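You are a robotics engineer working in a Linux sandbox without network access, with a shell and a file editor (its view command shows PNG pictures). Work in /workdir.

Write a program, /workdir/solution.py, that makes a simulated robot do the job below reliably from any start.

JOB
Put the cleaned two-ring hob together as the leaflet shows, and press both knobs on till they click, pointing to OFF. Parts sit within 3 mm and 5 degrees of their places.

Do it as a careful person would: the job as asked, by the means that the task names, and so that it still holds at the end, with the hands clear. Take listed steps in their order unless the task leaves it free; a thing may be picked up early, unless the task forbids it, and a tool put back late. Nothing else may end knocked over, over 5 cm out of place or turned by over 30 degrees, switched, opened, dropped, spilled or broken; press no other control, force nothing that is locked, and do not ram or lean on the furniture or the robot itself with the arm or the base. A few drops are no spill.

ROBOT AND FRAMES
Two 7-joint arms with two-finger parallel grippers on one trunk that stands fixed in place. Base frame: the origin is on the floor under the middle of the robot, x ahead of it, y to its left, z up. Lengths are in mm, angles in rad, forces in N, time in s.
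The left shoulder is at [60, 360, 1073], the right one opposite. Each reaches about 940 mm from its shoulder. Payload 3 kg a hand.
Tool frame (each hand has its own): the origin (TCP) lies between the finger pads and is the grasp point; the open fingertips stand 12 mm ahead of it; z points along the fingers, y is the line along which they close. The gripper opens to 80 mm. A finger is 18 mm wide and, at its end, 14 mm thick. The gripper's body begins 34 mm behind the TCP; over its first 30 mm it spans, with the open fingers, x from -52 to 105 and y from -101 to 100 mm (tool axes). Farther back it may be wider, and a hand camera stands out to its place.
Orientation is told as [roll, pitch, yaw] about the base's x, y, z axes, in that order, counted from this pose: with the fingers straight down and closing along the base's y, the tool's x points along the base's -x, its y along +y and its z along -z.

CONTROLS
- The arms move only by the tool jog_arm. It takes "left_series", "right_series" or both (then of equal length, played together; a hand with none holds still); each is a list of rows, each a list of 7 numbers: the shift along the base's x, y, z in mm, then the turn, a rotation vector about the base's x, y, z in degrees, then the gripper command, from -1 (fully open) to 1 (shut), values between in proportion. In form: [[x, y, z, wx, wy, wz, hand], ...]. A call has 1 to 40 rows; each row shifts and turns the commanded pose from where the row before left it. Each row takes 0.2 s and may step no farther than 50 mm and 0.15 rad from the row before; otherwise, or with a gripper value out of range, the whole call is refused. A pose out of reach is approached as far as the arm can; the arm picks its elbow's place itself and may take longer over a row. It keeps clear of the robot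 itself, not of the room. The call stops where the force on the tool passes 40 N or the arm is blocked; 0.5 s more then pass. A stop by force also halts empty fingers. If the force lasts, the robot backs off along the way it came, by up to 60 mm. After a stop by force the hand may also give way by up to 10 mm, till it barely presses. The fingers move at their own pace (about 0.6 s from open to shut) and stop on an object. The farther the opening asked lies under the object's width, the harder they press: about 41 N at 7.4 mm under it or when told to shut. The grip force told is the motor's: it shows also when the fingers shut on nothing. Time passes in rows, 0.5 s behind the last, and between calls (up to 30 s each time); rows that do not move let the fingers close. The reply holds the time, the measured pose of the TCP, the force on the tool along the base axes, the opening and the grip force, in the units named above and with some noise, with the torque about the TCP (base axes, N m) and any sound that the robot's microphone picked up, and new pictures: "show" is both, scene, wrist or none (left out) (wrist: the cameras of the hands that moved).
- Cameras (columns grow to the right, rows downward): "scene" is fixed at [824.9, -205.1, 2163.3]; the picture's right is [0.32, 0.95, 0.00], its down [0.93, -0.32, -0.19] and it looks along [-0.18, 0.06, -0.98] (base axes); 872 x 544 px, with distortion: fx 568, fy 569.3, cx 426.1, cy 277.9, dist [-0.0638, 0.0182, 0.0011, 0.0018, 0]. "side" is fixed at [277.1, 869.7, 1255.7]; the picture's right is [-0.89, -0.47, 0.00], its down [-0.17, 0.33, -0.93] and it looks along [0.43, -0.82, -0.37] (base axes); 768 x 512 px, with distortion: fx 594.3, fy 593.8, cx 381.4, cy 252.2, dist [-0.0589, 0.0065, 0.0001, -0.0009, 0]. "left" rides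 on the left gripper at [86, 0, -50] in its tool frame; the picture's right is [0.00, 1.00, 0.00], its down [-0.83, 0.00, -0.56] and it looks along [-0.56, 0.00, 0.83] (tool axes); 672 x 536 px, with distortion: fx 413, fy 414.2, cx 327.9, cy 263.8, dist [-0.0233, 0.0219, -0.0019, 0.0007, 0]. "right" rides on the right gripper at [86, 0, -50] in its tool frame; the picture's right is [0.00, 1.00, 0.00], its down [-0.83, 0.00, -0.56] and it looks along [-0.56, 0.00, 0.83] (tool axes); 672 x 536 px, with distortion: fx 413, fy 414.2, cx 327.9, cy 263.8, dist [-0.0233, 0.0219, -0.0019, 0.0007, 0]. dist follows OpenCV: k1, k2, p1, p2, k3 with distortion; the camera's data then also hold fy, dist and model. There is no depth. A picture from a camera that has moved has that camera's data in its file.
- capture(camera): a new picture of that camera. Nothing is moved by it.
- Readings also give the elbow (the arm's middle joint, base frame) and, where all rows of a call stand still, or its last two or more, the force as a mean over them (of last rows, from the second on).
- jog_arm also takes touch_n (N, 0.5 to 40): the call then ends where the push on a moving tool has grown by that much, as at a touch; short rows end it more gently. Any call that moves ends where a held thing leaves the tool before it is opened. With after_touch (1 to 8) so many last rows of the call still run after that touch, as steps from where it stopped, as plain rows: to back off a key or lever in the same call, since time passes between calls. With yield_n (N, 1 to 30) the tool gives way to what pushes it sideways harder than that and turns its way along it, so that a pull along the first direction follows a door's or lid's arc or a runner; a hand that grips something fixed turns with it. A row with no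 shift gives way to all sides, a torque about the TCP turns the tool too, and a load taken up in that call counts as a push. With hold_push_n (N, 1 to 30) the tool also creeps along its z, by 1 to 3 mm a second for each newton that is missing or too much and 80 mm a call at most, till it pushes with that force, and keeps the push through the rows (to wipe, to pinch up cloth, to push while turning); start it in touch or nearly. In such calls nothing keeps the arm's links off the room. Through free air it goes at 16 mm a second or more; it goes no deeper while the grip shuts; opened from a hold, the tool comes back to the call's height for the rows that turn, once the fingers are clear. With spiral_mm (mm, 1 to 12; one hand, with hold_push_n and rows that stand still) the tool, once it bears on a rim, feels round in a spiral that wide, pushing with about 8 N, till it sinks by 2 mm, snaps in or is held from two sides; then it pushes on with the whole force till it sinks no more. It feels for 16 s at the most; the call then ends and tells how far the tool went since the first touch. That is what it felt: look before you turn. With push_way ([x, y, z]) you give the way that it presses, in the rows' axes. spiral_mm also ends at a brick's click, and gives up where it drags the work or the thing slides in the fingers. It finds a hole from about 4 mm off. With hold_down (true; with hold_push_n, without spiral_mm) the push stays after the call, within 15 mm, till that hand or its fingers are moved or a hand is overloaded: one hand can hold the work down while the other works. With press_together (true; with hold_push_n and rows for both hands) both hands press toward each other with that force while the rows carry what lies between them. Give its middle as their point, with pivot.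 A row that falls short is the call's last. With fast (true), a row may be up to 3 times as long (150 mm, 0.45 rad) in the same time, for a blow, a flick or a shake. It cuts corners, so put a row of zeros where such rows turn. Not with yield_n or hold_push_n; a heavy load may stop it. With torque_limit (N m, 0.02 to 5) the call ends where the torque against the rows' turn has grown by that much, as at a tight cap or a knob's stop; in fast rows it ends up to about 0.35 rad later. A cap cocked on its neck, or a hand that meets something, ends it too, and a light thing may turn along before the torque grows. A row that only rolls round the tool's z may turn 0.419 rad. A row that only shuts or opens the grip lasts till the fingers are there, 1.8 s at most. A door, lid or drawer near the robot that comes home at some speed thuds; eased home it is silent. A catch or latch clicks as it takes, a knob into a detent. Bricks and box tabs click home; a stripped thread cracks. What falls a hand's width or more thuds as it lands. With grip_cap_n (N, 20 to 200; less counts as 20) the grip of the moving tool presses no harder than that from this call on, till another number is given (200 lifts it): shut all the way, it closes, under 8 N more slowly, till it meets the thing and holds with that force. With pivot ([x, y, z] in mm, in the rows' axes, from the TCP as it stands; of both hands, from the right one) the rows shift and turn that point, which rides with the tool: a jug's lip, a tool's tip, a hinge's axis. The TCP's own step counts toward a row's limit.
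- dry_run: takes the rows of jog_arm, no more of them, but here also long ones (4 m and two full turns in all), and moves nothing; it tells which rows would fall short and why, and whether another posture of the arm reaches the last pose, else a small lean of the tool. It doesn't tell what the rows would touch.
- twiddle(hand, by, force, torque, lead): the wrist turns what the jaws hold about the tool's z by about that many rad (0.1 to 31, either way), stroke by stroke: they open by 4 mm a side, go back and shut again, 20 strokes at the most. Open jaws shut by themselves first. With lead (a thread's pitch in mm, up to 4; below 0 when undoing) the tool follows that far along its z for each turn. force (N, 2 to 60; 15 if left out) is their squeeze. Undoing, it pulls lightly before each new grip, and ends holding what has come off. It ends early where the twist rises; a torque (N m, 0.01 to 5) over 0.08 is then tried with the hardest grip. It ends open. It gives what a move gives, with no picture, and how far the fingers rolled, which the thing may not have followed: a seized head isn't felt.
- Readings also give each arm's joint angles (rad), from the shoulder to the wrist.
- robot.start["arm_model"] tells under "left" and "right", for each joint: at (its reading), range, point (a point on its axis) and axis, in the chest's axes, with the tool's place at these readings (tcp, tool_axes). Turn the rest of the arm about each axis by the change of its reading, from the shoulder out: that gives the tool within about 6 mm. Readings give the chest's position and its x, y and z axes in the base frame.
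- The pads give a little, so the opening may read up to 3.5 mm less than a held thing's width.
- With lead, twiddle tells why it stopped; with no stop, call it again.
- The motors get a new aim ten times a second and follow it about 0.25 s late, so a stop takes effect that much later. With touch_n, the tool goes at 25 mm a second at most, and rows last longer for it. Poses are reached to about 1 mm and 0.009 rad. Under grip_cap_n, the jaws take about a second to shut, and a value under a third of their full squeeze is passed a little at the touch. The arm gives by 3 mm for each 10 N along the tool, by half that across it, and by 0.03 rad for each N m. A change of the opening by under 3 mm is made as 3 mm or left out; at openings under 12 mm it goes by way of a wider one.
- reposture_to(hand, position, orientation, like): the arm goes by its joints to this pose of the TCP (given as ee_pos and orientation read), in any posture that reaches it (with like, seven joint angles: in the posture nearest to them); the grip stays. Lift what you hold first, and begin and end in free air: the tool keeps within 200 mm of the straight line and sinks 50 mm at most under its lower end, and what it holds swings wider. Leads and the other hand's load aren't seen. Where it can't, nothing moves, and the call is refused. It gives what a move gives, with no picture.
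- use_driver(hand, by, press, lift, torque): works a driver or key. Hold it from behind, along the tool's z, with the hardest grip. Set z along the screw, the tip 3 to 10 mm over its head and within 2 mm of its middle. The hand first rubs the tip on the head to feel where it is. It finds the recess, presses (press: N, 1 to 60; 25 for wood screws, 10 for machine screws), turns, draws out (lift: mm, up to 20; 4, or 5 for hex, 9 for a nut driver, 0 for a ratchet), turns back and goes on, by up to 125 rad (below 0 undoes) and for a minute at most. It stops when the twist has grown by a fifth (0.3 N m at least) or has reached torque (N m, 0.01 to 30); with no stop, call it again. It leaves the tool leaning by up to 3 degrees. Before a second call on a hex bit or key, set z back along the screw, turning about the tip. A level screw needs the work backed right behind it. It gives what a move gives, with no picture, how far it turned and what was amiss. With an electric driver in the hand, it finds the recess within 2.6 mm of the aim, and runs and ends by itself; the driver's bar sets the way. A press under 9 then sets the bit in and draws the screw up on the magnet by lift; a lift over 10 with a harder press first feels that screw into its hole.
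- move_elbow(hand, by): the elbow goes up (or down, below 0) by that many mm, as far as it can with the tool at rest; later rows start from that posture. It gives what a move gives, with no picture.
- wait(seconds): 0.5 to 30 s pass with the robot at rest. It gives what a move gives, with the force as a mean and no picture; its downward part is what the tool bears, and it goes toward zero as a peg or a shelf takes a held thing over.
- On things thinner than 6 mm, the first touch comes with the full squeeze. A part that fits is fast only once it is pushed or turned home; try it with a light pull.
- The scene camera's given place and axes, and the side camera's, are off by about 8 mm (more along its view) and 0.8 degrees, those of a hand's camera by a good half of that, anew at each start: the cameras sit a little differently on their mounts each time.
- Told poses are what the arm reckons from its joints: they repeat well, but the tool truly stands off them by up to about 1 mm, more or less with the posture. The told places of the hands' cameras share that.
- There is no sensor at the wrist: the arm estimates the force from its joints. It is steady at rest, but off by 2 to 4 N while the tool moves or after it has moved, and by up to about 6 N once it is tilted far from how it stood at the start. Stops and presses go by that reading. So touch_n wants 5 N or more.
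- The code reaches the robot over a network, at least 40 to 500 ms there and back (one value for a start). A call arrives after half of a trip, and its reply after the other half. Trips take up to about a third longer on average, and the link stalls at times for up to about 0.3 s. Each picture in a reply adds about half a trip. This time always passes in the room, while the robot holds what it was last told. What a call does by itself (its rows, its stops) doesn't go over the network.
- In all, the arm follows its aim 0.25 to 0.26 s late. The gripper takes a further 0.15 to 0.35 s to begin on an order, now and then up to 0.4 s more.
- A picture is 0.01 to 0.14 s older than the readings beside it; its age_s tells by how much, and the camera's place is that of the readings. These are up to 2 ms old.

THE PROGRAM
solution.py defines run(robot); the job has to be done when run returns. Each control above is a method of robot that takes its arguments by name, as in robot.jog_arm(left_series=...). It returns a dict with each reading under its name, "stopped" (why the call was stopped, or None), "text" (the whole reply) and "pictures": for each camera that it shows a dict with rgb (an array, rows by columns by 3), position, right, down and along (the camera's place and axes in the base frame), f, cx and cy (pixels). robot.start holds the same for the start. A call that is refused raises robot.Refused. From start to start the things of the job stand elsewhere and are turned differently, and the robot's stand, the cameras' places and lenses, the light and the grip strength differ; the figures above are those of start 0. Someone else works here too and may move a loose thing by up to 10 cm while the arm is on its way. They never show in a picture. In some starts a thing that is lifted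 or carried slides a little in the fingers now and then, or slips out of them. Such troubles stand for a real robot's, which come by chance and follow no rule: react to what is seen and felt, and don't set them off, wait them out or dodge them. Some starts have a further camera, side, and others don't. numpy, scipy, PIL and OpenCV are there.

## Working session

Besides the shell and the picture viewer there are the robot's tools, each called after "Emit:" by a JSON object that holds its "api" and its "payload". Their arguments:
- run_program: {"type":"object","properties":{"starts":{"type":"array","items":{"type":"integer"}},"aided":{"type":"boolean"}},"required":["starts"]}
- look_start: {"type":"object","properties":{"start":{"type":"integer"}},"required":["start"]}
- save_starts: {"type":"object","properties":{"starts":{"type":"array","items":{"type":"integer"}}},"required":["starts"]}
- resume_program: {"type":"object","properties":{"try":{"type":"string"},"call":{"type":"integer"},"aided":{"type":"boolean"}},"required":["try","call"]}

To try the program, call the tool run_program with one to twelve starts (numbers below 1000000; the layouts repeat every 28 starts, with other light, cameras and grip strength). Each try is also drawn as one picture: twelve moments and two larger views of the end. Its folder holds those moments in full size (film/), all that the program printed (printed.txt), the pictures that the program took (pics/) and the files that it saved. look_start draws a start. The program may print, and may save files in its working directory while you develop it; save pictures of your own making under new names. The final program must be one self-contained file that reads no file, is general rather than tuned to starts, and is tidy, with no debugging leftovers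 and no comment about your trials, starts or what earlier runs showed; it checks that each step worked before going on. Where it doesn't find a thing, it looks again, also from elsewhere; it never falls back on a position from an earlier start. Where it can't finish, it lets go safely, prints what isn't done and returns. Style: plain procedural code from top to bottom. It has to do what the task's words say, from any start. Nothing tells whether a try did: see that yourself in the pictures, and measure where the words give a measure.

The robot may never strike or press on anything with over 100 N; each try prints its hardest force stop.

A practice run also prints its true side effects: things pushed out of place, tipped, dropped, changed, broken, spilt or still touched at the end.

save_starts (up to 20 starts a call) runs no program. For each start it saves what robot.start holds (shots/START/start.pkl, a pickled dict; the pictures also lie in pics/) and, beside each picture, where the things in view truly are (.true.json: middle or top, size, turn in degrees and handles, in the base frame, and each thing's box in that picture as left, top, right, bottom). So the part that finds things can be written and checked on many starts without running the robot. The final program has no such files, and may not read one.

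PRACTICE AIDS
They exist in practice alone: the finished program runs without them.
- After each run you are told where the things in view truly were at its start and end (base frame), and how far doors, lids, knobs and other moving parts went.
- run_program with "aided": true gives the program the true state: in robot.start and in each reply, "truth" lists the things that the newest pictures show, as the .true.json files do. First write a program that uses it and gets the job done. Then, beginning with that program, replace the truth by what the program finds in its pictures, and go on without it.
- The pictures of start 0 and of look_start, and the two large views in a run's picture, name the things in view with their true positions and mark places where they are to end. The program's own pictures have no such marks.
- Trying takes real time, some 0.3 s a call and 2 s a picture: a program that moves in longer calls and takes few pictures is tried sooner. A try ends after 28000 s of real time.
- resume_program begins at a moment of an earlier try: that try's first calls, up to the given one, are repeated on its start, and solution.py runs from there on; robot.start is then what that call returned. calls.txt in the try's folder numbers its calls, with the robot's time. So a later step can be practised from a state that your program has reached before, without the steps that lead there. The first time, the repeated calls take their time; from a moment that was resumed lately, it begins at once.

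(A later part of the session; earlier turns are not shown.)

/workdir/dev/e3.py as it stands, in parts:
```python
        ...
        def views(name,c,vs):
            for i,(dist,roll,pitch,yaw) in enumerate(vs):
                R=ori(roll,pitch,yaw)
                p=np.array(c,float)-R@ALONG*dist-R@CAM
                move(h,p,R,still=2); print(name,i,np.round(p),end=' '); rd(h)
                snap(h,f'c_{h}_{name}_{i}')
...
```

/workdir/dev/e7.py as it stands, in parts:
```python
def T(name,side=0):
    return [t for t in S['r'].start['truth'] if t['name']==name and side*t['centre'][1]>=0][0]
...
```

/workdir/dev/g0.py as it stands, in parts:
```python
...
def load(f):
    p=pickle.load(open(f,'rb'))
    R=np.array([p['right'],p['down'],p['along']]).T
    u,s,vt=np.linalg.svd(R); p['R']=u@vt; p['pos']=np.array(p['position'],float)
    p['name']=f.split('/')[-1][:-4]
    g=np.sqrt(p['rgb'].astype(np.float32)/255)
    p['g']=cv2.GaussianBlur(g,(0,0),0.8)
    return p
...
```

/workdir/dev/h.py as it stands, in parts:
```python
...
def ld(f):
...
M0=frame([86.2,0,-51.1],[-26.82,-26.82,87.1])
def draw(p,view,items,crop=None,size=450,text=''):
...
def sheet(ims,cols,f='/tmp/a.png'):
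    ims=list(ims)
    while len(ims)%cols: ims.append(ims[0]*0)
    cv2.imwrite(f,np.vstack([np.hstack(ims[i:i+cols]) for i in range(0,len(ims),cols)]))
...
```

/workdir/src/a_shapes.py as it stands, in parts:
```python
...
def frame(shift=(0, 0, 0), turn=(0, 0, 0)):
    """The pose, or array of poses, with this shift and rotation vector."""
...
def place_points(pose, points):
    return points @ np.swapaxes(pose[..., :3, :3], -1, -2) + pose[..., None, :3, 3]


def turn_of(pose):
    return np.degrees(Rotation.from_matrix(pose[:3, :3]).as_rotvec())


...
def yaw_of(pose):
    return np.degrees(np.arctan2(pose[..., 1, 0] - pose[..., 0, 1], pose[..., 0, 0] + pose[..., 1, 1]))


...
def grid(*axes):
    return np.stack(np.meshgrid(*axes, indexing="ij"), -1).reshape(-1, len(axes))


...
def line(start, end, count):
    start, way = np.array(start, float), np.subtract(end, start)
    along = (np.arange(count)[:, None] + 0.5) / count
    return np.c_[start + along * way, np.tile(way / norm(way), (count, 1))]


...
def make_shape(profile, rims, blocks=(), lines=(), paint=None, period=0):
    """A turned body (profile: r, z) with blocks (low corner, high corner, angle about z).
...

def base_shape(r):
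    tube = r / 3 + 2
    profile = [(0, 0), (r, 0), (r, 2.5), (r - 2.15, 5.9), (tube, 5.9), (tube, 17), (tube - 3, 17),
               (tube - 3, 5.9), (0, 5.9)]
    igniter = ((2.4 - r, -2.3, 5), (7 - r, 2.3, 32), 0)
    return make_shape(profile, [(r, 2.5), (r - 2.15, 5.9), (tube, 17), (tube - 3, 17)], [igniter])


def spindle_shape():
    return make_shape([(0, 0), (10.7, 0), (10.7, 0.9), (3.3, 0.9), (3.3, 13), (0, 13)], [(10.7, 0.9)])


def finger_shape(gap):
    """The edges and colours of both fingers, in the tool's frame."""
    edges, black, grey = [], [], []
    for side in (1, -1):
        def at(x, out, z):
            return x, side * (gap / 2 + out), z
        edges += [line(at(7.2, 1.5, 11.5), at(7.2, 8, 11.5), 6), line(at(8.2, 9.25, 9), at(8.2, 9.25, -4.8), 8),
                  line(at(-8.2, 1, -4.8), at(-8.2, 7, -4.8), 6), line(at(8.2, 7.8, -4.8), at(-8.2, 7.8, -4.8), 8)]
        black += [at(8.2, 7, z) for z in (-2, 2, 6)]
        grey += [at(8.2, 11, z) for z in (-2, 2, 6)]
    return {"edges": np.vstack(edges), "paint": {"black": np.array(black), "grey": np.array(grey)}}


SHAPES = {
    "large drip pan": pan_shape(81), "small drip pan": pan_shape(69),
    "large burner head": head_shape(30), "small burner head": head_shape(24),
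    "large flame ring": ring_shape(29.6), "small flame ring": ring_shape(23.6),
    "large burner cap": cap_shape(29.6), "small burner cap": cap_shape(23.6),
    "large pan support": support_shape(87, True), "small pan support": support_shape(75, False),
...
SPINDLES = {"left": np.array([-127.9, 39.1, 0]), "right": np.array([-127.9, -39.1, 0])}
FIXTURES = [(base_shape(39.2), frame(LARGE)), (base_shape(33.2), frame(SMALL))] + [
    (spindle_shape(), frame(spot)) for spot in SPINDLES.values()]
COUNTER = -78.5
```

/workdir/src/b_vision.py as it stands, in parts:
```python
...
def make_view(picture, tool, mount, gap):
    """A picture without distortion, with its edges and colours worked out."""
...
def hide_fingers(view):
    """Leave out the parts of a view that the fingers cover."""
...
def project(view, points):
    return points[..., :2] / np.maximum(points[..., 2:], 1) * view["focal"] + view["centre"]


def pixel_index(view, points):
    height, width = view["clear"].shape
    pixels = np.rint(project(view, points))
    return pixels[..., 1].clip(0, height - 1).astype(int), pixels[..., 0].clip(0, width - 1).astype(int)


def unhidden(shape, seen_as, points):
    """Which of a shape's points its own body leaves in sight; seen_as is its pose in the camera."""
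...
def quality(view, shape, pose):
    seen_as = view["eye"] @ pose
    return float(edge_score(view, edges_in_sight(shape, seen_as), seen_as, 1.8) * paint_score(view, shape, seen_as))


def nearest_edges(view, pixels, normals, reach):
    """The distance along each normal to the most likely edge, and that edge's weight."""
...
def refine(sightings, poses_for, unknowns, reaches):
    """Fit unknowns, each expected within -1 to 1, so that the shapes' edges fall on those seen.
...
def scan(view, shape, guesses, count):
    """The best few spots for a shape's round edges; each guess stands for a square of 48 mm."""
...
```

```bash
cd /workdir; cat > src/c_find.py <<'E'


def find_mount(view, mount):
    """The hand camera's pose in the tool's frame, corrected by where it sees the fingers."""
    fingers, tool = finger_shape(view["gap"]), view["tool"]
    guesses = [tool @ frame(shift) for shift in grid(*[(-5, 5)] * 3)]
    _, seen = max((fit(view, fingers, guess, (3, 3, 3, 0.01, 0.01, 0.01), tool, 300) for guess in guesses),
                  key=lambda match: match[0])
    return inv(seen) @ tool @ mount


def hob_quality(view, hob):
    return np.mean([quality(view, shape, hob @ pose) for shape, pose in FIXTURES])


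def find_hob(view):
    """The quality and pose of the hob, from its two burner bases."""
    guesses = frame(grid(np.arange(480, 950, 48), np.arange(-600, 600, 48), [900]))
    large, small = ([fit(view, shape, pose, (4, 4, 20, 0.01, 0.01, 0.01), tries=200)[1][:3, 3]
                     for pose in scan(view, shape, guesses, 4)] for shape, _ in FIXTURES[:2])
    eye, span, best = inv(view["eye"])[:3, 3], norm(LARGE - SMALL), (0, None)
    for a in large:
        for b in small:
            a, b = ((spot - eye) / (eye - spot)[2] for spot in (a, b))
            depth = span / max(norm(a - b), 1e-6)
            if abs(eye[2] - depth - 900) > 60:
                continue
            hob = frame(eye + a * depth, Z * np.degrees(np.arctan2(b[0] - a[0], a[1] - b[1]))) @ frame(-LARGE)

            def hob_for(values, hob=hob):
                return hob @ frame(5 * values[:3], 2 * values[3] * Z)
            values = refine([(view, shape) for shape, _ in FIXTURES],
                            lambda v: [view["eye"] @ hob_for(v) @ pose for _, pose in FIXTURES], np.zeros(4), (8, 5, 3))
            best = max(best, (hob_quality(view, hob_for(values)), hob_for(values)), key=lambda match: match[0])
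    return best


def calibrate(views, finger_views, mount, hob):
    """The camera's mount and the hob's pose that explain close views of the hob and the fingers."""
    def unpack(values):
        return mount @ frame(3 * values[:3], 0.5 * values[3:6]), hob @ frame(5 * values[6:9], values[9] * Z)

    def poses_for(values):
        camera, place = unpack(values)
        return ([inv(view["tool"] @ camera) @ place @ pose for view in views for _, pose in FIXTURES]
                + [inv(camera)] * len(finger_views))
    sightings = ([(view, shape) for view in views for shape, _ in FIXTURES]
                 + [(view, finger_shape(view["gap"])) for view in finger_views])
    return unpack(refine(sightings, poses_for, np.zeros(10), (8, 8, 6, 4, 3, 2, 2)))
E
cat > /tmp/t.py <<'E'
exec(open('/workdir/dev/h.py').read())
CAL={}; ims=[]
for s in map(int,sys.argv[1:]):
    t0=time.time(); hob=None
    for h in('right','left'):
        P={n:ld(f'/workdir/runs/007_start{s}/{h}_{n}.pkl') for n in('hob','cal0','cal1','cal2','cal3')}
        mk=lambda p,m:make_view(p,p['tool'],m,p['gap'])
        m=find_mount(mk(P['cal1'],M0),M0)
        if hob is None:
            q,hob=find_hob(hide_fingers(mk(P['hob'],m))); print(s,'hob',round(q,2),hob[:3,3],yaw_of(hob).round(2),[t['centre'] for t in P['hob']['truth'] if t['name']=='two-ring hob'])
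        sh,po=FIXTURES[h=='right']
        q,b=fit(hide_fingers(mk(P['cal0'],m)),sh,hob@po,(4,4,4,.01,.01,.01)); hob1=b@inv(po)
        fv=[mk(P[f'cal{i}'],m) for i in range(4)]; vs=[hide_fingers(mk(P[f'cal{i}'],m)) for i in range(4)]
        m2,hob2=calibrate(vs,fv,m,hob1)
        for v in vs+fv: v['eye']=inv(v['tool']@m2)
        print('  ',h,'m',(m[:3,3]-M0[:3,3]),'m2',m2[:3,3]-M0[:3,3],turn_of(inv(M0)@m2),'hob',hob2[:3,3],yaw_of(hob2).round(2),'q',round(q,2),np.array([quality(v,finger_shape(v['gap']),v['tool']) for v in fv]),np.array([max(quality(v,sh,hob2@po) for sh,po in FIXTURES) for v in vs]))
        CAL[s,h]=(m2,hob2)
    print('  t',round(time.time()-t0,1))
pickle.dump(CAL,open(f'/tmp/cal{sys.argv[1]}.pkl','wb'))
E
export OMP_NUM_THREADS=1; python3 /tmp/t.py 3 5 7 8 10 13 > /tmp/o1 & python3 /tmp/t.py 14 17 19 21 22 25 >/tmp/o2; wait; cat /tmp/o1 /tmp/o2
```

```text
3 hob 0.83 [ 728.82 -127.73  897.68] 0.1 [[701.0, -140.0, 875.0]]
   right m [-5.08 -0.59  5.07] m2 [-4.6   0.12  6.03] [-0.66 -0.43  0.09] hob [ 728.73 -129.65  899.59] -0.06 q 0.91 [0.95 0.94 0.96 0.92] [0.91 0.72 0.69 0.82]
   left m [-0.09  1.64  5.15] m2 [0.43 2.12 6.08] [-0.6  -0.28 -0.01] hob [ 728.95 -130.08  899.25] 0.05 q 0.9 [0.96 0.95 0.93 0.96] [0.87 0.8  0.86 0.67]
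  t 4.5
5 hob 0.8 [730.13 -80.66 898.74] 0.15 [[701.0, -90.0, 875.0]]
   right m [-4.22  1.73  0.02] m2 [-3.46  1.62  1.08] [-0.75  0.13  0.16] hob [729.64 -79.79 900.53] -0.0 q 0.89 [0.82 0.92 0.94 0.94] [0.85 0.77 0.81 0.8 ]
   left m [-6.99  1.64 11.6 ] m2 [-6.5   0.89 12.12] [-0.47  0.53 -0.01] hob [729.09 -80.32 899.49] 0.04 q 0.91 [0.84 0.85 0.83 0.85] [0.9  0.81 0.85 0.7 ]
  t 4.4
7 hob 0.78 [724.79 -80.46 893.72] -0.63 [[701.0, -90.0, 875.0]]
   right m [-5.94 -3.38  5.81] m2 [-4.73 -3.83  8.18] [-1.66  0.03 -0.53] hob [728.8  -80.18 899.23] 0.0 q 0.87 [0.92 0.92 0.93 0.91] [0.87 0.8  0.8  0.83]
   left m [-8.33 -5.11  4.96] m2 [-7.91 -5.23  5.81] [-0.59 -0.01 -0.17] hob [728.88 -79.42 899.68] 0.07 q 0.81 [0.89 0.9  0.9  0.93] [0.8  0.71 0.88 0.55]
  t 4.4
8 hob 0.79 [728.7  -82.88 895.35] 0.14 [[701.0, -90.0, 875.0]]
   right m [-6.09 -0.3   1.72] m2 [-5.21 -0.8   3.17] [-1.01  0.32  0.07] hob [729.16 -80.   899.79] -0.1 q 0.9 [0.9  0.88 0.92 0.94] [0.88 0.8  0.79 0.84]
   left m [-2.19  1.16 -0.55] m2 [-1.25  0.74  0.98] [-0.99  0.09 -0.39] hob [729.14 -79.74 899.  ] 0.03 q 0.86 [0.94 0.93 0.95 0.94] [0.85 0.72 0.84 0.64]
  t 4.6
10 hob 0.82 [ 727.52 -181.47  896.22] -0.03 [[701.0, -190.0, 875.0]]
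   right m [-3.36 -0.72  4.74] m2 [-2.58 -0.98  6.16] [-0.97  0.11 -0.1 ] hob [ 729.03 -180.39  899.58] -0.09 q 0.9 [0.9  0.91 0.94 0.88] [0.88 0.79 0.86 0.85]
   left m [ 0.53 -0.58 10.14] m2 [ 0.67 -1.15 10.37] [-0.16  0.27 -0.19] hob [ 729.1  -179.98  899.25] 0.1 q 0.9 [0.8  0.83 0.82 0.79] [0.89 0.84 0.85 0.7 ]
  t 4.2
13 hob 0.79 [726.52 -80.41 895.19] 0.72 [[701.0, -90.0, 875.0]]
   right m [ 4.26 -0.76 -6.37] m2 [ 5.34 -0.71 -4.36] [-1.15  0.19  0.6 ] hob [728.99 -80.27 899.52] -0.04 q 0.86 [0.92 0.94 0.9  0.95] [0.86 0.73 0.85 0.84]
   left m [-6.66 -1.89 10.14] m2 [-6.38 -1.81 10.8 ] [-0.46 -0.1  -0.11] hob [728.89 -79.95 899.2 ] 0.01 q 0.9 [0.87 0.89 0.8  0.89] [0.89 0.77 0.83 0.66]
  t 4.3
14 hob 0.82 [729.72 -79.88 898.29] 0.14 [[701.0, -90.0, 875.0]]
   right m [-2.53 -5.07  3.  ] m2 [-2.08 -4.83  3.73] [-0.5  -0.11  0.11] hob [729.28 -80.27 899.66] -0.13 q 0.91 [0.89 0.97 0.95 0.91] [0.85 0.7  0.88 0.8 ]
   left m [-7.85  0.44  9.56] m2 [-7.51  0.85 10.11] [-0.4  -0.23  0.11] hob [729.64 -80.8  899.34] 0.06 q 0.89 [0.93 0.96 0.91 0.94] [0.85 0.79 0.83 0.64]
  t 4.5
17 hob 0.81 [728.9  -79.68 897.54] 0.47 [[701.0, -90.0, 875.0]]
   right m [-6.01 -3.08  0.57] m2 [-5.65 -2.78  1.16] [-0.4  -0.09  0.28] hob [728.78 -80.28 899.5 ] 0.0 q 0.91 [0.94 0.92 0.94 0.97] [0.88 0.75 0.81 0.8 ]
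   left m [-0.48 -0.04  8.11] m2 [-0.32 -0.66  8.43] [-0.22  0.5   0.22] hob [729.52 -80.06 899.85] 0.25 q 0.89 [0.88 0.84 0.85 0.89] [0.89 0.83 0.85 0.64]
  t 4.5
19 hob 0.82 [ 729.85 -180.03  898.48] 0.45 [[701.0, -190.0, 875.0]]
   right m [6.28 0.56 0.49] m2 [6.85 0.65 1.56] [-0.64  0.07  0.29] hob [ 729.31 -180.05  899.71] -0.05 q 0.91 [0.93 0.96 0.96 0.95] [0.84 0.79 0.84 0.89]
   left m [-7.47  3.3   9.53] m2 [-7.17  3.31 10.08] [-0.41  0.1   0.19] hob [ 728.96 -180.3   898.97] 0.09 q 0.89 [0.91 0.92 0.95 0.94] [0.86 0.82 0.73 0.67]
  t 4.4
21 hob 0.79 [ 728.21 -130.49  896.94] -0.97 [[701.0, -140.0, 875.0]]
   right m [-2.76  4.59  8.09] m2 [-1.7   4.28 10.13] [-1.21 -0.15 -0.7 ] hob [ 730.45 -130.15  899.63] -0.61 q 0.85 [0.84 0.89 0.86 0.81] [0.84 0.66 0.4  0.41]
   left m [-2.02 -1.26  0.03] m2 [-1.64 -2.67  0.9 ] [-0.54  0.66 -0.45] hob [ 728.74 -130.26  899.22] 0.02 q 0.89 [0.92 0.96 0.9  0.93] [0.85 0.85 0.77 0.66]
  t 4.6
22 hob 0.82 [728.43 -79.51 897.03] 0.32 [[701.0, -90.0, 875.0]]
   right m [ 0.76 -0.8  -1.81] m2 [ 1.46 -0.1  -1.07] [-0.54 -0.28  0.35] hob [728.85 -80.54 899.78] -0.05 q 0.93 [0.89 0.91 0.95 0.91] [0.9  0.82 0.81 0.9 ]
   left m [-2.58 -0.65  8.11] m2 [-1.97 -0.28  8.58] [-0.44 -0.31 -0.15] hob [730.01 -79.29 899.04] 0.22 q 0.91 [0.84 0.83 0.87 0.89] [0.91 0.86 0.85 0.71]
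  t 4.4
25 hob 0.82 [732.34 -83.79 898.37] 0.08 [[701.0, -90.0, 875.0]]
   right m [-5.03 -3.99  9.34] m2 [-4.92 -5.05  9.72] [-0.23  0.66 -0.01] hob [729.2  -80.16 899.44] -0.05 q 0.89 [0.79 0.85 0.89 0.84] [0.86 0.77 0.74 0.79]
   left m [-11.03   1.77   6.9 ] m2 [-10.62   1.35   7.44] [-0.43  0.22 -0.14] hob [729.22 -79.99 899.27] 0.05 q 0.84 [0.88 0.96 0.96 0.94] [0.83 0.69 0.83 0.69]
  t 4.4
```

```bash
cd /workdir; cat > /tmp/t.py <<'E'
exec(open('/workdir/dev/h.py').read())
HY={0:-130,1:-80,2:-80,10:-180}
def cal2(views,fviews,mount,hob,fs):
    f0=views[0]['focal'].copy()
    def unpack(v): return mount@frame(5*v[:3],.5*v[3:6]), hob@frame(5*v[6:9],v[9]*Z), np.diag([1+fs*v[10],1+fs*v[10],1,1])
    def poses_for(v):
        c,pl,K=unpack(v)
        return [K@inv(w['tool']@c)@pl@po for w in views for _,po in FIXTURES]+[K@inv(c)]*len(fviews)
    sg=[(w,sh) for w in views for sh,_ in FIXTURES]+[(w,finger_shape(w['gap'])) for w in fviews]
    v=refine(sg,poses_for,np.zeros(11),(8,8,6,4,3,2,2,2)); return unpack(v)
for s in (0,1,2,10):
  for h in('left','right'):
    L=lambda n:ld(f'/workdir/runs/005_start{s}/c_{h}_{n}.pkl')
    mk=lambda p,m:make_view(p,p['tool'],m,p['gap'])
    m=find_mount(mk(L('fing_30'),M0),M0)
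    fv=[mk(L(f'fing_{g}'),m) for g in(80,56,30,8)]; vs=[hide_fingers(mk(L(n),m)) for n in [f'base_{i}' for i in range(6)]+[f'spin_{i}' for i in range(5)]]
    for fs in(0,.02):
        m2,hob,K=cal2(vs,fv,m,frame([729,HY[s],898.5]),fs); D=inv(M0)@m2
        print(s,h,D[:3,3],np.radians(turn_of(D))*1000,hob[:3,3],yaw_of(hob).round(2),K[0,0].round(4))
E
export OMP_NUM_THREADS=1; python3 /tmp/t.py; python3 - <<'E'
import pickle,numpy as np,os
if os.path.exists('/tmp/all.pkl'):
    A=pickle.load(open('/tmp/all.pkl','rb')); print({k:round(v,2) for k,v in A.items()})
E
```

```text
0 left [6.94 1.43 3.6 ] [-5.62  5.81  5.  ] [ 729.55 -129.89  899.33] 0.11 1.0
0 left [7.08 1.39 2.99] [-5.82  4.66  5.6 ] [ 729.55 -129.9   899.19] 0.06 1.0069
0 right [ 0.51 -0.    1.6 ] [-7.16 -7.44  0.79] [ 729.08 -130.43  897.94] -0.05 1.0
0 right [ 0.44 -0.06  1.23] [-7.55 -6.87  0.49] [ 729.1  -130.43  897.9 ] -0.04 1.004
1 left [ 3.49  0.12 -0.41] [-2.54 -3.22  6.42] [729.18 -79.93 899.02] 0.06 1.0
1 left [ 3.25  0.18 -1.48] [-1.46 -1.24  5.29] [729.16 -79.89 898.78] 0.04 1.0104
1 right [-0.64  3.12 -1.07] [-10.32   7.18  -2.2 ] [728.88 -79.81 898.78] -0.04 1.0
1 right [-0.68  3.1  -1.22] [-10.44   7.52  -2.25] [728.9  -79.8  898.78] -0.04 1.0016
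2 left [ 1.95 -2.22  3.97] [-9.59  1.16  9.31] [728.51 -79.92 898.07] 0.03 1.0
2 left [ 1.91 -2.15  4.39] [-9.18  1.42  9.2 ] [728.49 -79.92 898.17] 0.04 0.9955
2 right [-3.08  0.39  1.78] [ -4.04  -1.52 -11.02] [728.8  -79.23 898.94] 0.04 1.0
2 right [-3.08  0.39  1.75] [ -4.03  -1.48 -11.04] [728.8  -79.23 898.93] 0.05 1.0004
10 left [-1.15 -5.77  8.09] [ 3.25  5.1  -3.46] [ 728.77 -180.06  898.97] 0.02 1.0
10 left [-1.15 -5.75  8.14] [ 3.44  5.09 -3.5 ] [ 728.77 -180.06  898.97] 0.03 0.9995
10 right [-1.1  -0.77  6.45] [-11.33   3.61  -1.8 ] [ 729.04 -180.45  899.02] -0.05 1.0
10 right [-1.15 -0.82  6.21] [-11.68   4.05  -1.91] [ 729.06 -180.43  898.96] -0.05 1.0028
{'h': np.float64(2.46), 'h2': np.float64(5.79), 'ht': np.float64(16.91), 'sy': np.float64(-135.0), 'ly': np.float64(130.0), 'sR': np.float64(33.37), 'sRt': np.float64(31.16), 'lR': np.float64(39.25), 'lRt': np.float64(37.03), 'sRi': np.float64(10.18), 'sRo': np.float64(13.17), 'lRi': np.float64(12.12), 'lRo': np.float64(15.16), 'wx': np.float64(-127.83), 'wy': np.float64(39.23), 'wr': np.float64(10.73), 'wh': np.float64(0.9), 'fw': np.float64(8.16), 'fxt': np.float64(7.2), 'fzt': np.float64(11.5), 'fb': np.float64(9.24), 'fzr': np.float64(-4.82), 'fc': np.float64(7.78), 'L0_x': np.float64(729.3), 'L0_y': np.float64(-129.86), 'L0_z': np.float64(899.39), 'L0_0': np.float64(7.27), 'L0_1': np.float64(1.54), 'L0_2': np.float64(3.66), 'L0_3': np.float64(-4.88), 'L0_4': np.float64(3.23), 'L0_5': np.float64(6.7), 'R0_x': np.float64(728.91), 'R0_y': np.float64(-130.35), 'R0_z': np.float64(897.92), 'R0_0': np.float64(0.92), 'R0_1': np.float64(0.32), 'R0_2': np.float64(1.56), 'R0_3': np.float64(-4.02), 'R0_4': np.float64(-10.68), 'R0_5': np.float64(2.57), 'L1_x': np.float64(728.97), 'L1_y': np.float64(-79.9), 'L1_z':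 np.float64(899.02), 'L1_0': np.float64(3.57), 'L1_1': np.float64(0.56), 'L1_2': np.float64(-0.34), 'L1_3': np.float64(1.14), 'L1_4': np.float64(-3.67), 'L1_5': np.float64(7.31), 'R1_x': np.float64(728.75), 'R1_y': np.float64(-79.73), 'R1_z': np.float64(898.56), 'R1_0': np.float64(-0.34), 'R1_1': np.float64(3.7), 'R1_2': np.float64(-1.11), 'R1_3': np.float64(-4.77), 'R1_4': np.float64(4.88), 'R1_5': np.float64(-0.73), 'L2_x': np.float64(728.36), 'L2_y': np.float64(-79.94), 'L2_z': np.float64(898.19), 'L2_0': np.float64(1.88), 'L2_1': np.float64(-1.86), 'L2_2': np.float64(3.96), 'L2_3': np.float64(-6.43), 'L2_4': np.float64(2.02), 'L2_5': np.float64(9.54), 'R2_x': np.float64(728.83), 'R2_y': np.float64(-79.29), 'R2_z': np.float64(898.72), 'R2_0': np.float64(-2.97), 'R2_1': np.float64(0.8), 'R2_2': np.float64(1.73), 'R2_3': np.float64(-0.03), 'R2_4': np.float64(-2.38), 'R2_5': np.float64(-10.76), 'L10_x': np.float64(728.93), 'L10_y': np.float64(-178.45), 'L10_z': np.float64(895.9), 'L10_0': np.float64(7.53), 'L10_1': np.float64(-10.1), 'L10_2': np.float64(-2.52), 'L10_3': np.float64(1.08), 'L10_4': np.float64(2.79), 'L10_5': np.float64(0.97), 'R10_x': np.float64(728.95), 'R10_y': np.float64(-180.37), 'R10_z': np.float64(898.77), 'R10_0': np.float64(-0.9), 'R10_1': np.float64(-0.42), 'R10_2': np.float64(6.34), 'R10_3': np.float64(-7.54), 'R10_4': np.float64(2.12), 'R10_5': np.float64(-0.48)}
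```

```bash
cd /workdir; cat > dev/geo.py <<'E'
# dev: joint fit of shared rim offsets (dr,dz) with per-group unknowns
def rimdirs(shape,name):
    E=shape['edges']; out={}
    if 'rims' in shape:
        n=len(shape['rims']); r=np.hypot(E[:,0],E[:,1]).round(2); z=E[:,2].round(2)
        for rr,zz in sorted(set(zip(r[:n],z[:n]))):
            m=(r==rr)&(z==zz)&(np.arange(len(E))<n)
            out[name,rr,zz,'r']=m[:,None]*np.c_[E[:,:2]/rr,0*r]; out[name,rr,zz,'z']=m[:,None]*Z
    else:
        ids=np.tile(np.repeat([0,1,2,3],[6,8,6,8]),2); sd=np.sign(E[:,1])[:,None]*Y
        for i,(a,b) in enumerate([('x','z'),('y','x'),('x','z'),('y','z')]):
            for k in(a,b): out[name,i,0,k]=(ids==i)[:,None]*{'x':X,'z':Z,'y':sd}[k]
    return out
def geofit(groups,its=3,sig=.5,reach=2.5,off=None):
    """groups: dict(sight=[(view,shape,name)],poses_for,v,extra(v)->residuals)"""
    off=off or {}
    for it in range(its):
        blocks=[]; keys=sorted(set(k for g in groups for _,sh,n in g['sight'] for k in rimdirs(sh,n)),key=str); ix={k:i for i,k in enumerate(keys)}
        H=np.eye(len(keys))/sig**2; b=np.array([off.get(k,0) for k in keys])/sig**2; res=[]; cnt=np.zeros(len(keys))
        for g in groups:
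            v=g['v']; P0=g['poses_for'](v); PP=[g['poses_for'](v+s) for s in .01*np.eye(len(v))]; A=[];B=[];M=[];W=[]
            for j,((view,sh,n),sa) in enumerate(zip(g['sight'],P0)):
                D=rimdirs(sh,n); pts=sh['edges'][:,:3]+sum(d*off.get(k,0) for k,d in D.items())
                m=view['clear'][pixel_index(view,place_points(sa,pts))]>0
                if not m.any(): continue
                m&=unhidden(sh,sa,sh['edges'][:,:3])
                if not m.any(): continue
                pts=pts[m]; px=project(view,place_points(sa,pts)); w=project(view,place_points(sa,pts+.1*sh['edges'][m,3:]))-px; nr=w[:,::-1]*(1,-1)/(norm(w,axis=1,keepdims=True)+1e-9)
                o,wt=nearest_edges(view,px,nr,reach); f=lambda s,q:((project(view,place_points(s,q))-px)*nr).sum(1)/.01
                A.append(np.stack([f(Q[j],pts) for Q in PP],1)); bb=np.zeros((len(pts),len(keys)))
                for k,d in D.items(): bb[:,ix[k]]=f(sa,pts+.01*d[m])
                B.append(bb); M.append(-o); W.append(wt/(1+(o/.7)**2))
            A=np.vstack(A);B=np.vstack(B);M=np.concatenate(M);W=np.concatenate(W); res.append(abs(M[W>.05]))
            cnt+=(B!=0).T@W
            Ha=(A.T*W)@A+np.eye(len(v)); ba=(A.T*W)@M+v; C=(A.T*W)@B
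            if 'extra' in g:
                e=g['extra'](v); J=np.stack([(g['extra'](v+s)-e)/.01 for s in .01*np.eye(len(v))],1); Ha+=J.T@J; ba+=J.T@e
            Hi=inv(Ha); H+=(B.T*W)@B-C.T@Hi@C; b+=(B.T*W)@M-C.T@Hi@ba; blocks.append((Hi,ba,C))
        d=-np.linalg.solve(H,b)
        for k in keys: off[k]=off.get(k,0)+d[ix[k]]
        for g,(Hi,ba,C) in zip(groups,blocks): g['v']=g['v']-Hi@(ba+C@d)
        print('it',it,'median px',np.median(np.concatenate(res)).round(3),flush=True)
    last=None
    for k in keys:
        if k[:3]!=last: print('\n' if last is None or k[0]!=last[0] else ' |',k[0] if last is None or k[0]!=last[0] else '','(%g,%g) n%d'%(k[1],k[2],cnt[ix[k]]),end=' ')
        last=k[:3]; print('d%s %.2f'%(k[3],off[k]),end=' ')
    print(); return off
E
cat > /tmp/t.py <<'E'
exec(open('/workdir/dev/h.py').read()); exec(open('/workdir/dev/geo.py').read())
HY={0:-130,1:-80,2:-80,10:-180,3:-130,19:-180,21:-130}
G=[]
def slim(v):
    v=dict(v); v.pop('distance'); v.pop('paint'); return v
def add(s,h,fp,vp,first):
    mk=lambda p,m:make_view(p,p['tool'],m,p['gap'])
    m=find_mount(mk(first,M0),M0); fv=[slim(mk(p,m)) for p in fp]; vs=[slim(hide_fingers(mk(p,m))) for p in vp]
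    hob0=frame([729,HY.get(s,-80),898.])
    m,hob=calibrate(vs,fv,m,frame([0,0,.7])@hob0)
    def poses_for(v):
        c=M0@frame(4*v[:3],.3*v[3:6]); pl=hob0@frame(.6*v[6:9],.1*v[9]*Z)
        return [inv(w['tool']@c)@pl@po for w in vs for _,po in FIXTURES]+[inv(c)]*len(fv)
    D=inv(M0)@m; E=inv(hob0)@hob
    G.append(dict(s=(s,h),sight=[(w,sh,n) for w in vs for (sh,_),n in zip(FIXTURES,('L','S','W','W'))]+[(w,finger_shape(w['gap']),'F') for w in fv],poses_for=poses_for,v=np.r_[D[:3,3]/4,turn_of(D)/.3,E[:3,3]/.6,yaw_of(E)/.1]))
for h in('left','right'):
  for s in (0,1,2,10):
    L=lambda n:ld(f'/workdir/runs/005_start{s}/c_{h}_{n}.pkl')
    add(s,h,[L(f'fing_{g}') for g in(80,56,30,8)],[L(n) for n in [f'base_{i}' for i in range(6)]+[f'spin_{i}' for i in range(5)]],L('fing_30'))
  for s in (3,5,7,8,13,14,17,19,21,22,25):
    P=[ld(f'/workdir/runs/007_start{s}/{h}_{n}.pkl') for n in('cal0','cal1','cal2','cal3','hob')]
    add(s,h,P[:4],P,P[1])
geofit(G,6)
V=np.array([g['v'] for g in G])*np.r_[[4]*3,[.3]*3,[.6]*3,.1]
print(V.mean(0),V.std(0)); print(V[[0,1,2,3,15,16,17,18]].mean(0))
E
export OMP_NUM_THREADS=1; time python3 /tmp/t.py
```

```text
it 0 median px 0.447
it 1 median px 0.387
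it 2 median px 0.372
it 3 median px 0.361
it 4 median px 0.35
it 5 median px 0.342

 F (0,0) n1206 dx -0.48 dz 0.02  |  (1,0) n1735 dx 0.49 dy 0.10  |  (2,0) n926 dx -0.70 dz -0.21  |  (3,0) n1619 dy 0.13 dz -0.73 
 L (12.07,17) n1207 dr 0.21 dz 0.30  |  (15.07,17) n1211 dr 0.35 dz 0.23  |  (37.05,5.9) n3035 dr 0.61 dz 0.01  |  (39.2,2.5) n2314 dr 0.71 dz 0.11 
 S (10.07,17) n917 dr 0.20 dz 0.26  |  (13.07,17) n791 dr 0.36 dz 0.21  |  (31.05,5.9) n2025 dr 0.65 dz 0.01  |  (33.2,2.5) n1763 dr 0.70 dz 0.11 
 W (10.7,0.9) n1506 dr 0.14 dz 0.70 
[-0.16  0.12  3.89 -0.1   0.05  0.02 -0.01 -0.01  0.09 -0.03] [2.7  2.73 5.12 0.3  0.28 0.32 0.29 0.36 0.37 0.06]
[ 0.96 -0.24  1.54 -0.1   0.04  0.07 -0.15  0.02 -0.08  0.01]
real	1m6.822s
user	1m4.240s
sys	0m4.390s
```

```bash
cd /workdir; sed -i 's/^geofit(G,6)/off=geofit(G,8,sig=1.5,reach=3); geofit(G,8,sig=1.5,reach=2,off=off); pickle.dump({g["s"]:g["v"] for g in G},open("\/tmp\/gv.pkl","wb"))/' /tmp/t.py; cp /tmp/t.py dev/fit_geo_hob.py; export OMP_NUM_THREADS=1; time python3 /tmp/t.py | grep -v "^it [0-6]"
```

```text
it 7 median px 0.335

 F (0,0) n1207 dx -0.63 dz 0.02  |  (1,0) n1736 dx 0.61 dy 0.10  |  (2,0) n928 dx -0.95 dz -0.24  |  (3,0) n1622 dy 0.14 dz -0.93 
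 L (12.07,17) n1209 dr 0.23 dz 0.43  |  (15.07,17) n1236 dr 0.37 dz 0.32  |  (37.05,5.9) n3137 dr 0.69 dz 0.06  |  (39.2,2.5) n2413 dr 0.79 dz 0.18 
 S (10.07,17) n912 dr 0.22 dz 0.41  |  (13.07,17) n796 dr 0.38 dz 0.34  |  (31.05,5.9) n2077 dr 0.70 dz 0.09  |  (33.2,2.5) n1803 dr 0.76 dz 0.23 
 W (10.7,0.9) n1443 dr 0.10 dz 0.93 
it 7 median px 0.316

 F (0,0) n1204 dx -0.51 dz -0.10  |  (1,0) n1736 dx 0.71 dy 0.10  |  (2,0) n925 dx -0.84 dz -0.35  |  (3,0) n1615 dy 0.14 dz -1.04 
 L (12.07,17) n1218 dr 0.25 dz 0.45  |  (15.07,17) n1254 dr 0.38 dz 0.35  |  (37.05,5.9) n3189 dr 0.71 dz 0.05  |  (39.2,2.5) n2452 dr 0.80 dz 0.24 
 S (10.07,17) n920 dr 0.23 dz 0.41  |  (13.07,17) n805 dr 0.39 dz 0.34  |  (31.05,5.9) n2102 dr 0.73 dz 0.06  |  (33.2,2.5) n1817 dr 0.78 dz 0.26 
 W (10.7,0.9) n1433 dr 0.12 dz 1.18 
[-0.15  0.15  3.49 -0.08  0.05  0.02 -0.02 -0.03  0.02 -0.02] [2.71 2.74 5.12 0.3  0.28 0.33 0.3  0.36 0.4  0.07]
[ 0.99 -0.16  1.12 -0.04  0.03  0.08 -0.22  0.01 -0.24  0.01]
real	1m11.053s
user	1m8.898s
sys	0m4.175s
```

```bash
cd /workdir; python3 - <<'E'
import re
f='src/a_shapes.py'; s=open(f).read()
a=s.index('def base_shape'); b=s.index('def finger_shape')
s=s[:a]+'''def base_shape(r):
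    bore = r / 3 - 1
    rims = [(r, 2.7), (r - 2.25, 6), (bore + 3.1, 17.4), (bore, 17.4)]
    profile = [(0, 0), (r, 0)] + rims[:2] + [(bore + 3.1, 6)] + rims[2:] + [(bore, 6), (0, 6)]
    igniter = ((2.7 - r, -2.3, 5), (7.3 - r, 2.3, 32), 0)
    return make_shape(profile, rims, [igniter])


def spindle_shape():
    return make_shape([(0, 0), (10.8, 0), (10.8, 2), (3.3, 2), (3.3, 14), (0, 14)], [(10.8, 2)])


'''+s[b:]
s=s.replace('''[line(at(7.2, 1.5, 11.5), at(7.2, 8, 11.5), 6), line(at(8.2, 9.25, 9), at(8.2, 9.25, -4.8), 8),
                  line(at(-8.2, 1, -4.8), at(-8.2, 7, -4.8), 6), line(at(8.2, 7.8, -4.8), at(-8.2, 7.8, -4.8), 8)]''','''[line(at(6.7, 1.5, 11.4), at(6.7, 8, 11.4), 6), line(at(8.9, 9.35, 9), at(8.9, 9.35, -5), 8),
                  line(at(-9, 1, -5.2), at(-9, 7, -5.2), 6), line(at(8.5, 7.95, -5.8), at(-8.5, 7.95, -5.8), 8)]''')
s=s.replace('at(8.2, 7, z)','at(8.9, 7, z)').replace('at(8.2, 11, z)','at(8.9, 11, z)').replace('base_shape(39.2)','base_shape(40)').replace('base_shape(33.2)','base_shape(34)').replace('COUNTER = -78.5','COUNTER = -78')
open(f,'w').write(s)
E
cat >> dev/h.py <<'E'
if os.path.exists('/tmp/gv.pkl'): MOUNT={k:M0@frame(4*v[:3],.3*v[3:6]) for k,v in pickle.load(open('/tmp/gv.pkl','rb')).items()}
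def true_pose(t):
    n=t['name']; c=np.array(t['centre'],float); yaw=t['yaw']+90; T=frame([c[0],c[1],t['foot_top_z'][0]],Z*yaw)
    return T@frame([5,0,0]) if 'head' in n else T
def key(t): return 'left knob' if 'knob' in t['name'] else t['name']
E
cp /tmp/gv.pkl dev/gv.pkl; sed -i 's#/tmp/gv.pkl#/workdir/dev/gv.pkl#g' dev/h.py
ls runs/004_start0/*.pkl | xargs -n1 basename | tr '\n' ' '; ls runs/006_start2/*.pkl | xargs -n1 basename | tr '\n' ' '
cat > dev/fit_geo_parts.py <<'E'
exec(open('/workdir/dev/h.py').read()); exec(open('/workdir/dev/geo.py').read())
NAMES=dict(lsup='large pan support',lpan='large drip pan',shead='small burner head',lring='large flame ring',lcap='large burner cap',lknob='left knob',ssup='small pan support',span='small drip pan',lhead='large burner head',sring='small flame ring',scap='small burner cap',rknob='left knob',wok='wok ring')
G=[]; SH=[]
def view_of(p,s,h): return hide_fingers(make_view(p,p['tool'],MOUNT[s,h],p['gap']))
def group(name,ps,vs,t,tag):
    sh=SHAPES[name]; T=true_pose(t)
    q,T1=max((fit(v,sh,T,(1,1,.3,.3,.3,2)) for v in vs),key=lambda m:m[0]); sp=np.array([1,1,.3,.3,.3,2])
    pf=lambda v:[w['eye']@T@frame(v[:3]*sp[:3],v[3:]*sp[3:]) for w in vs]
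    D=inv(T)@T1; v=refine([(w,sh) for w in vs],pf,np.r_[D[:3,3],turn_of(D)]/sp,(4,3,2))
    G.append(dict(sight=[(w,sh,name) for w in vs],poses_for=pf,v=v,ps=ps,tag=tag,sp=sp))
for k,name in NAMES.items():
    h='left' if k in('lsup','lpan','shead','lring','lcap','lknob') else 'right'
    ps=[ld(f) for f in sorted(glob.glob(f'/workdir/runs/004_start0/v_{k}_*.pkl'))]
    by={}
    for p in ps:
        t=[t for t in p['truth'] if key(t)==name and ('knob' not in name or (t['centre'][1]>0)==(h=='left'))]
        if t: by.setdefault(tuple(t[0]['centre']),(t[0],[]))[1].append(p)
    for t,pp in by.values(): group(name,pp,[view_of(p,0,h) for p in pp],t,k)
for s in (3,5,7,8,13,14,17,19,21,22,25):
  for h in('left','right'):
    ps=[ld(f'/workdir/runs/007_start{s}/{h}_sur{i}.pkl') for i in(0,1)]; vs=[view_of(p,s,h) for p in ps]
    for t in ps[0]['truth']:
        if key(t) in SHAPES and t['tilt']==0 and (t['centre'][1]>0)==(h=='left') and t['centre'] in [u['centre'] for u in ps[1]['truth']]: group(key(t),ps,vs,t,f'{s}')
off=geofit(G,4,sig=1,reach=2.5)
ims=[draw(g['ps'][i],g['sight'][i][0],[(g['sight'][i][1],inv(g['sight'][i][0]['eye'])@g['poses_for'](g['v'])[i])],1,470,g['tag']) for g in G if g['tag'] in NAMES and g['tag'] not in('rknob','sring','scap','span','ssup','shead') for i in range(len(g['ps']))[:2]]
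sheet(ims[:16],4)
E
export OMP_NUM_THREADS=1; time python3 dev/fit_geo_parts.py
```

```text
v_knob_0.pkl v_knob_1.pkl v_knob_2.pkl v_knob_3.pkl v_lbase_0.pkl v_lbase_1.pkl v_lbase_2.pkl v_lcap_0.pkl v_lcap_1.pkl v_lhead_0.pkl v_lhead_1.pkl v_lhead_2.pkl v_lhead_3.pkl v_lknob_0.pkl v_lpan_0.pkl v_lpan_1.pkl v_lring_0.pkl v_lring_1.pkl v_lring_2.pkl v_lsup_0.pkl v_lsup_1.pkl v_lsup_2.pkl v_lsup_3.pkl v_sbase_0.pkl v_sbase_1.pkl v_sbase_2.pkl v_sbase_3.pkl v_scap_0.pkl v_scap_1.pkl v_shead_0.pkl v_shead_1.pkl v_shead_2.pkl v_shead_3.pkl v_span_0.pkl v_span_1.pkl v_spindles_0.pkl v_spindles_1.pkl v_spindles_2.pkl v_sring_0.pkl v_sring_1.pkl v_ssup_0.pkl v_ssup_1.pkl v_ssup_2.pkl v_wok_0.pkl v_wok_1.pkl pan0_a.pkl pan0_b.pkl pan0_c.pkl pan0_d.pkl pan1_a.pkl pan1_b.pkl pan1_c.pkl pan1_d.pkl pan2_a.pkl pan2_b.pkl pan2_c.pkl pan2_d.pkl sup0_a.pkl sup0_b.pkl sup0_b2.pkl sup0_c.pkl sup0_d.pkl sup1_a.pkl sup1_b.pkl sup1_b2.pkl sup1_c.pkl sup1_d.pkl x.pkl it 0 median px 0.511
it 1 median px 0.416
it 2 median px 0.384
it 3 median px 0.377

 large burner cap (29.6,12.2) n712 dr 0.15 dz -0.08  |  (29.6,5.5) n447 dr -0.03 dz 1.13 
 large burner head (24.6,18.2) n254 dr 0.37 dz -0.18  |  (25.8,26) n514 dr 0.03 dz -0.22  |  (29.4,26) n551 dr 0.52 dz -0.36  |  (30,17.5) n241 dr -0.29 dz -0.49  |  (8.3,18.2) n335 dr -0.18 dz 0.01 
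 large drip pan (40.49,2.4) n815 dr -0.02 dz -1.02  |  (70.6,2.4) n730 dr 0.22 dz 0.40  |  (72.5,0) n276 dr 1.81 dz 1.12  |  (78.3,18) n949 dr 0.53 dz -0.26  |  (81,18) n714 dr 0.93 dz -0.90 
 large flame ring (19.7,0) n254 dr -0.86 dz 0.28  |  (19.7,19) n494 dr -0.15 dz -0.50  |  (29.6,19) n781 dr -0.05 dz -0.45  |  (29.6,7.5) n377 dr -0.64 dz 0.16 
 large pan support (83.3,0) n616 dr 0.93 dz 0.83  |  (83.3,20) n524 dr 0.70 dz 0.16  |  (87,0) n370 dr 0.07 dz 0.53  |  (87,20) n831 dr 0.21 dz -0.58 
 left knob (16.6,13) n426 dr -0.14 dz 0.15  |  (18.4,0.3) n444 dr -0.18 dz -0.23 
 small burner cap (23.6,12.2) n442 dr 0.35 dz -0.79  |  (23.6,5.5) n244 dr 0.09 dz 0.07 
 small burner head (18.6,18.2) n271 dr 0.58 dz -0.52  |  (19.8,26) n540 dr 0.04 dz -0.27  |  (23.4,26) n549 dr 0.51 dz -0.33  |  (24,17.5) n131 dr -0.26 dz 0.11  |  (6.3,18.2) n406 dr -0.18 dz -0.05 
 small drip pan (34.61,2.4) n715 dr -0.05 dz -1.14  |  (58.6,2.4) n654 dr 0.30 dz 0.13  |  (60.5,0) n146 dr 1.60 dz 0.71  |  (66.3,18) n788 dr 0.62 dz -0.36  |  (69,18) n520 dr 0.85 dz -0.94 
 small flame ring (13.7,0) n127 dr -1.10 dz 0.20  |  (13.7,19) n264 dr -0.12 dz -0.84  |  (23.6,19) n512 dr -0.03 dz -0.93  |  (23.6,7.5) n257 dr -0.57 dz -0.18 
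 small pan support (71.3,0) n504 dr 0.91 dz 1.01  |  (71.3,20) n542 dr 0.80 dz -0.14  |  (75,0) n360 dr 0.01 dz 0.59  |  (75,20) n746 dr 0.10 dz -0.26 
 wok ring (60,0) n169 dr 0.39 dz -1.11  |  (60,24) n311 dr 0.38 dz -1.02  |  (63,0) n113 dr 0.27 dz -0.86  |  (63,24) n500 dr 0.42 dz -1.82 
real	0m37.729s
user	0m34.740s
sys	0m3.319s
```

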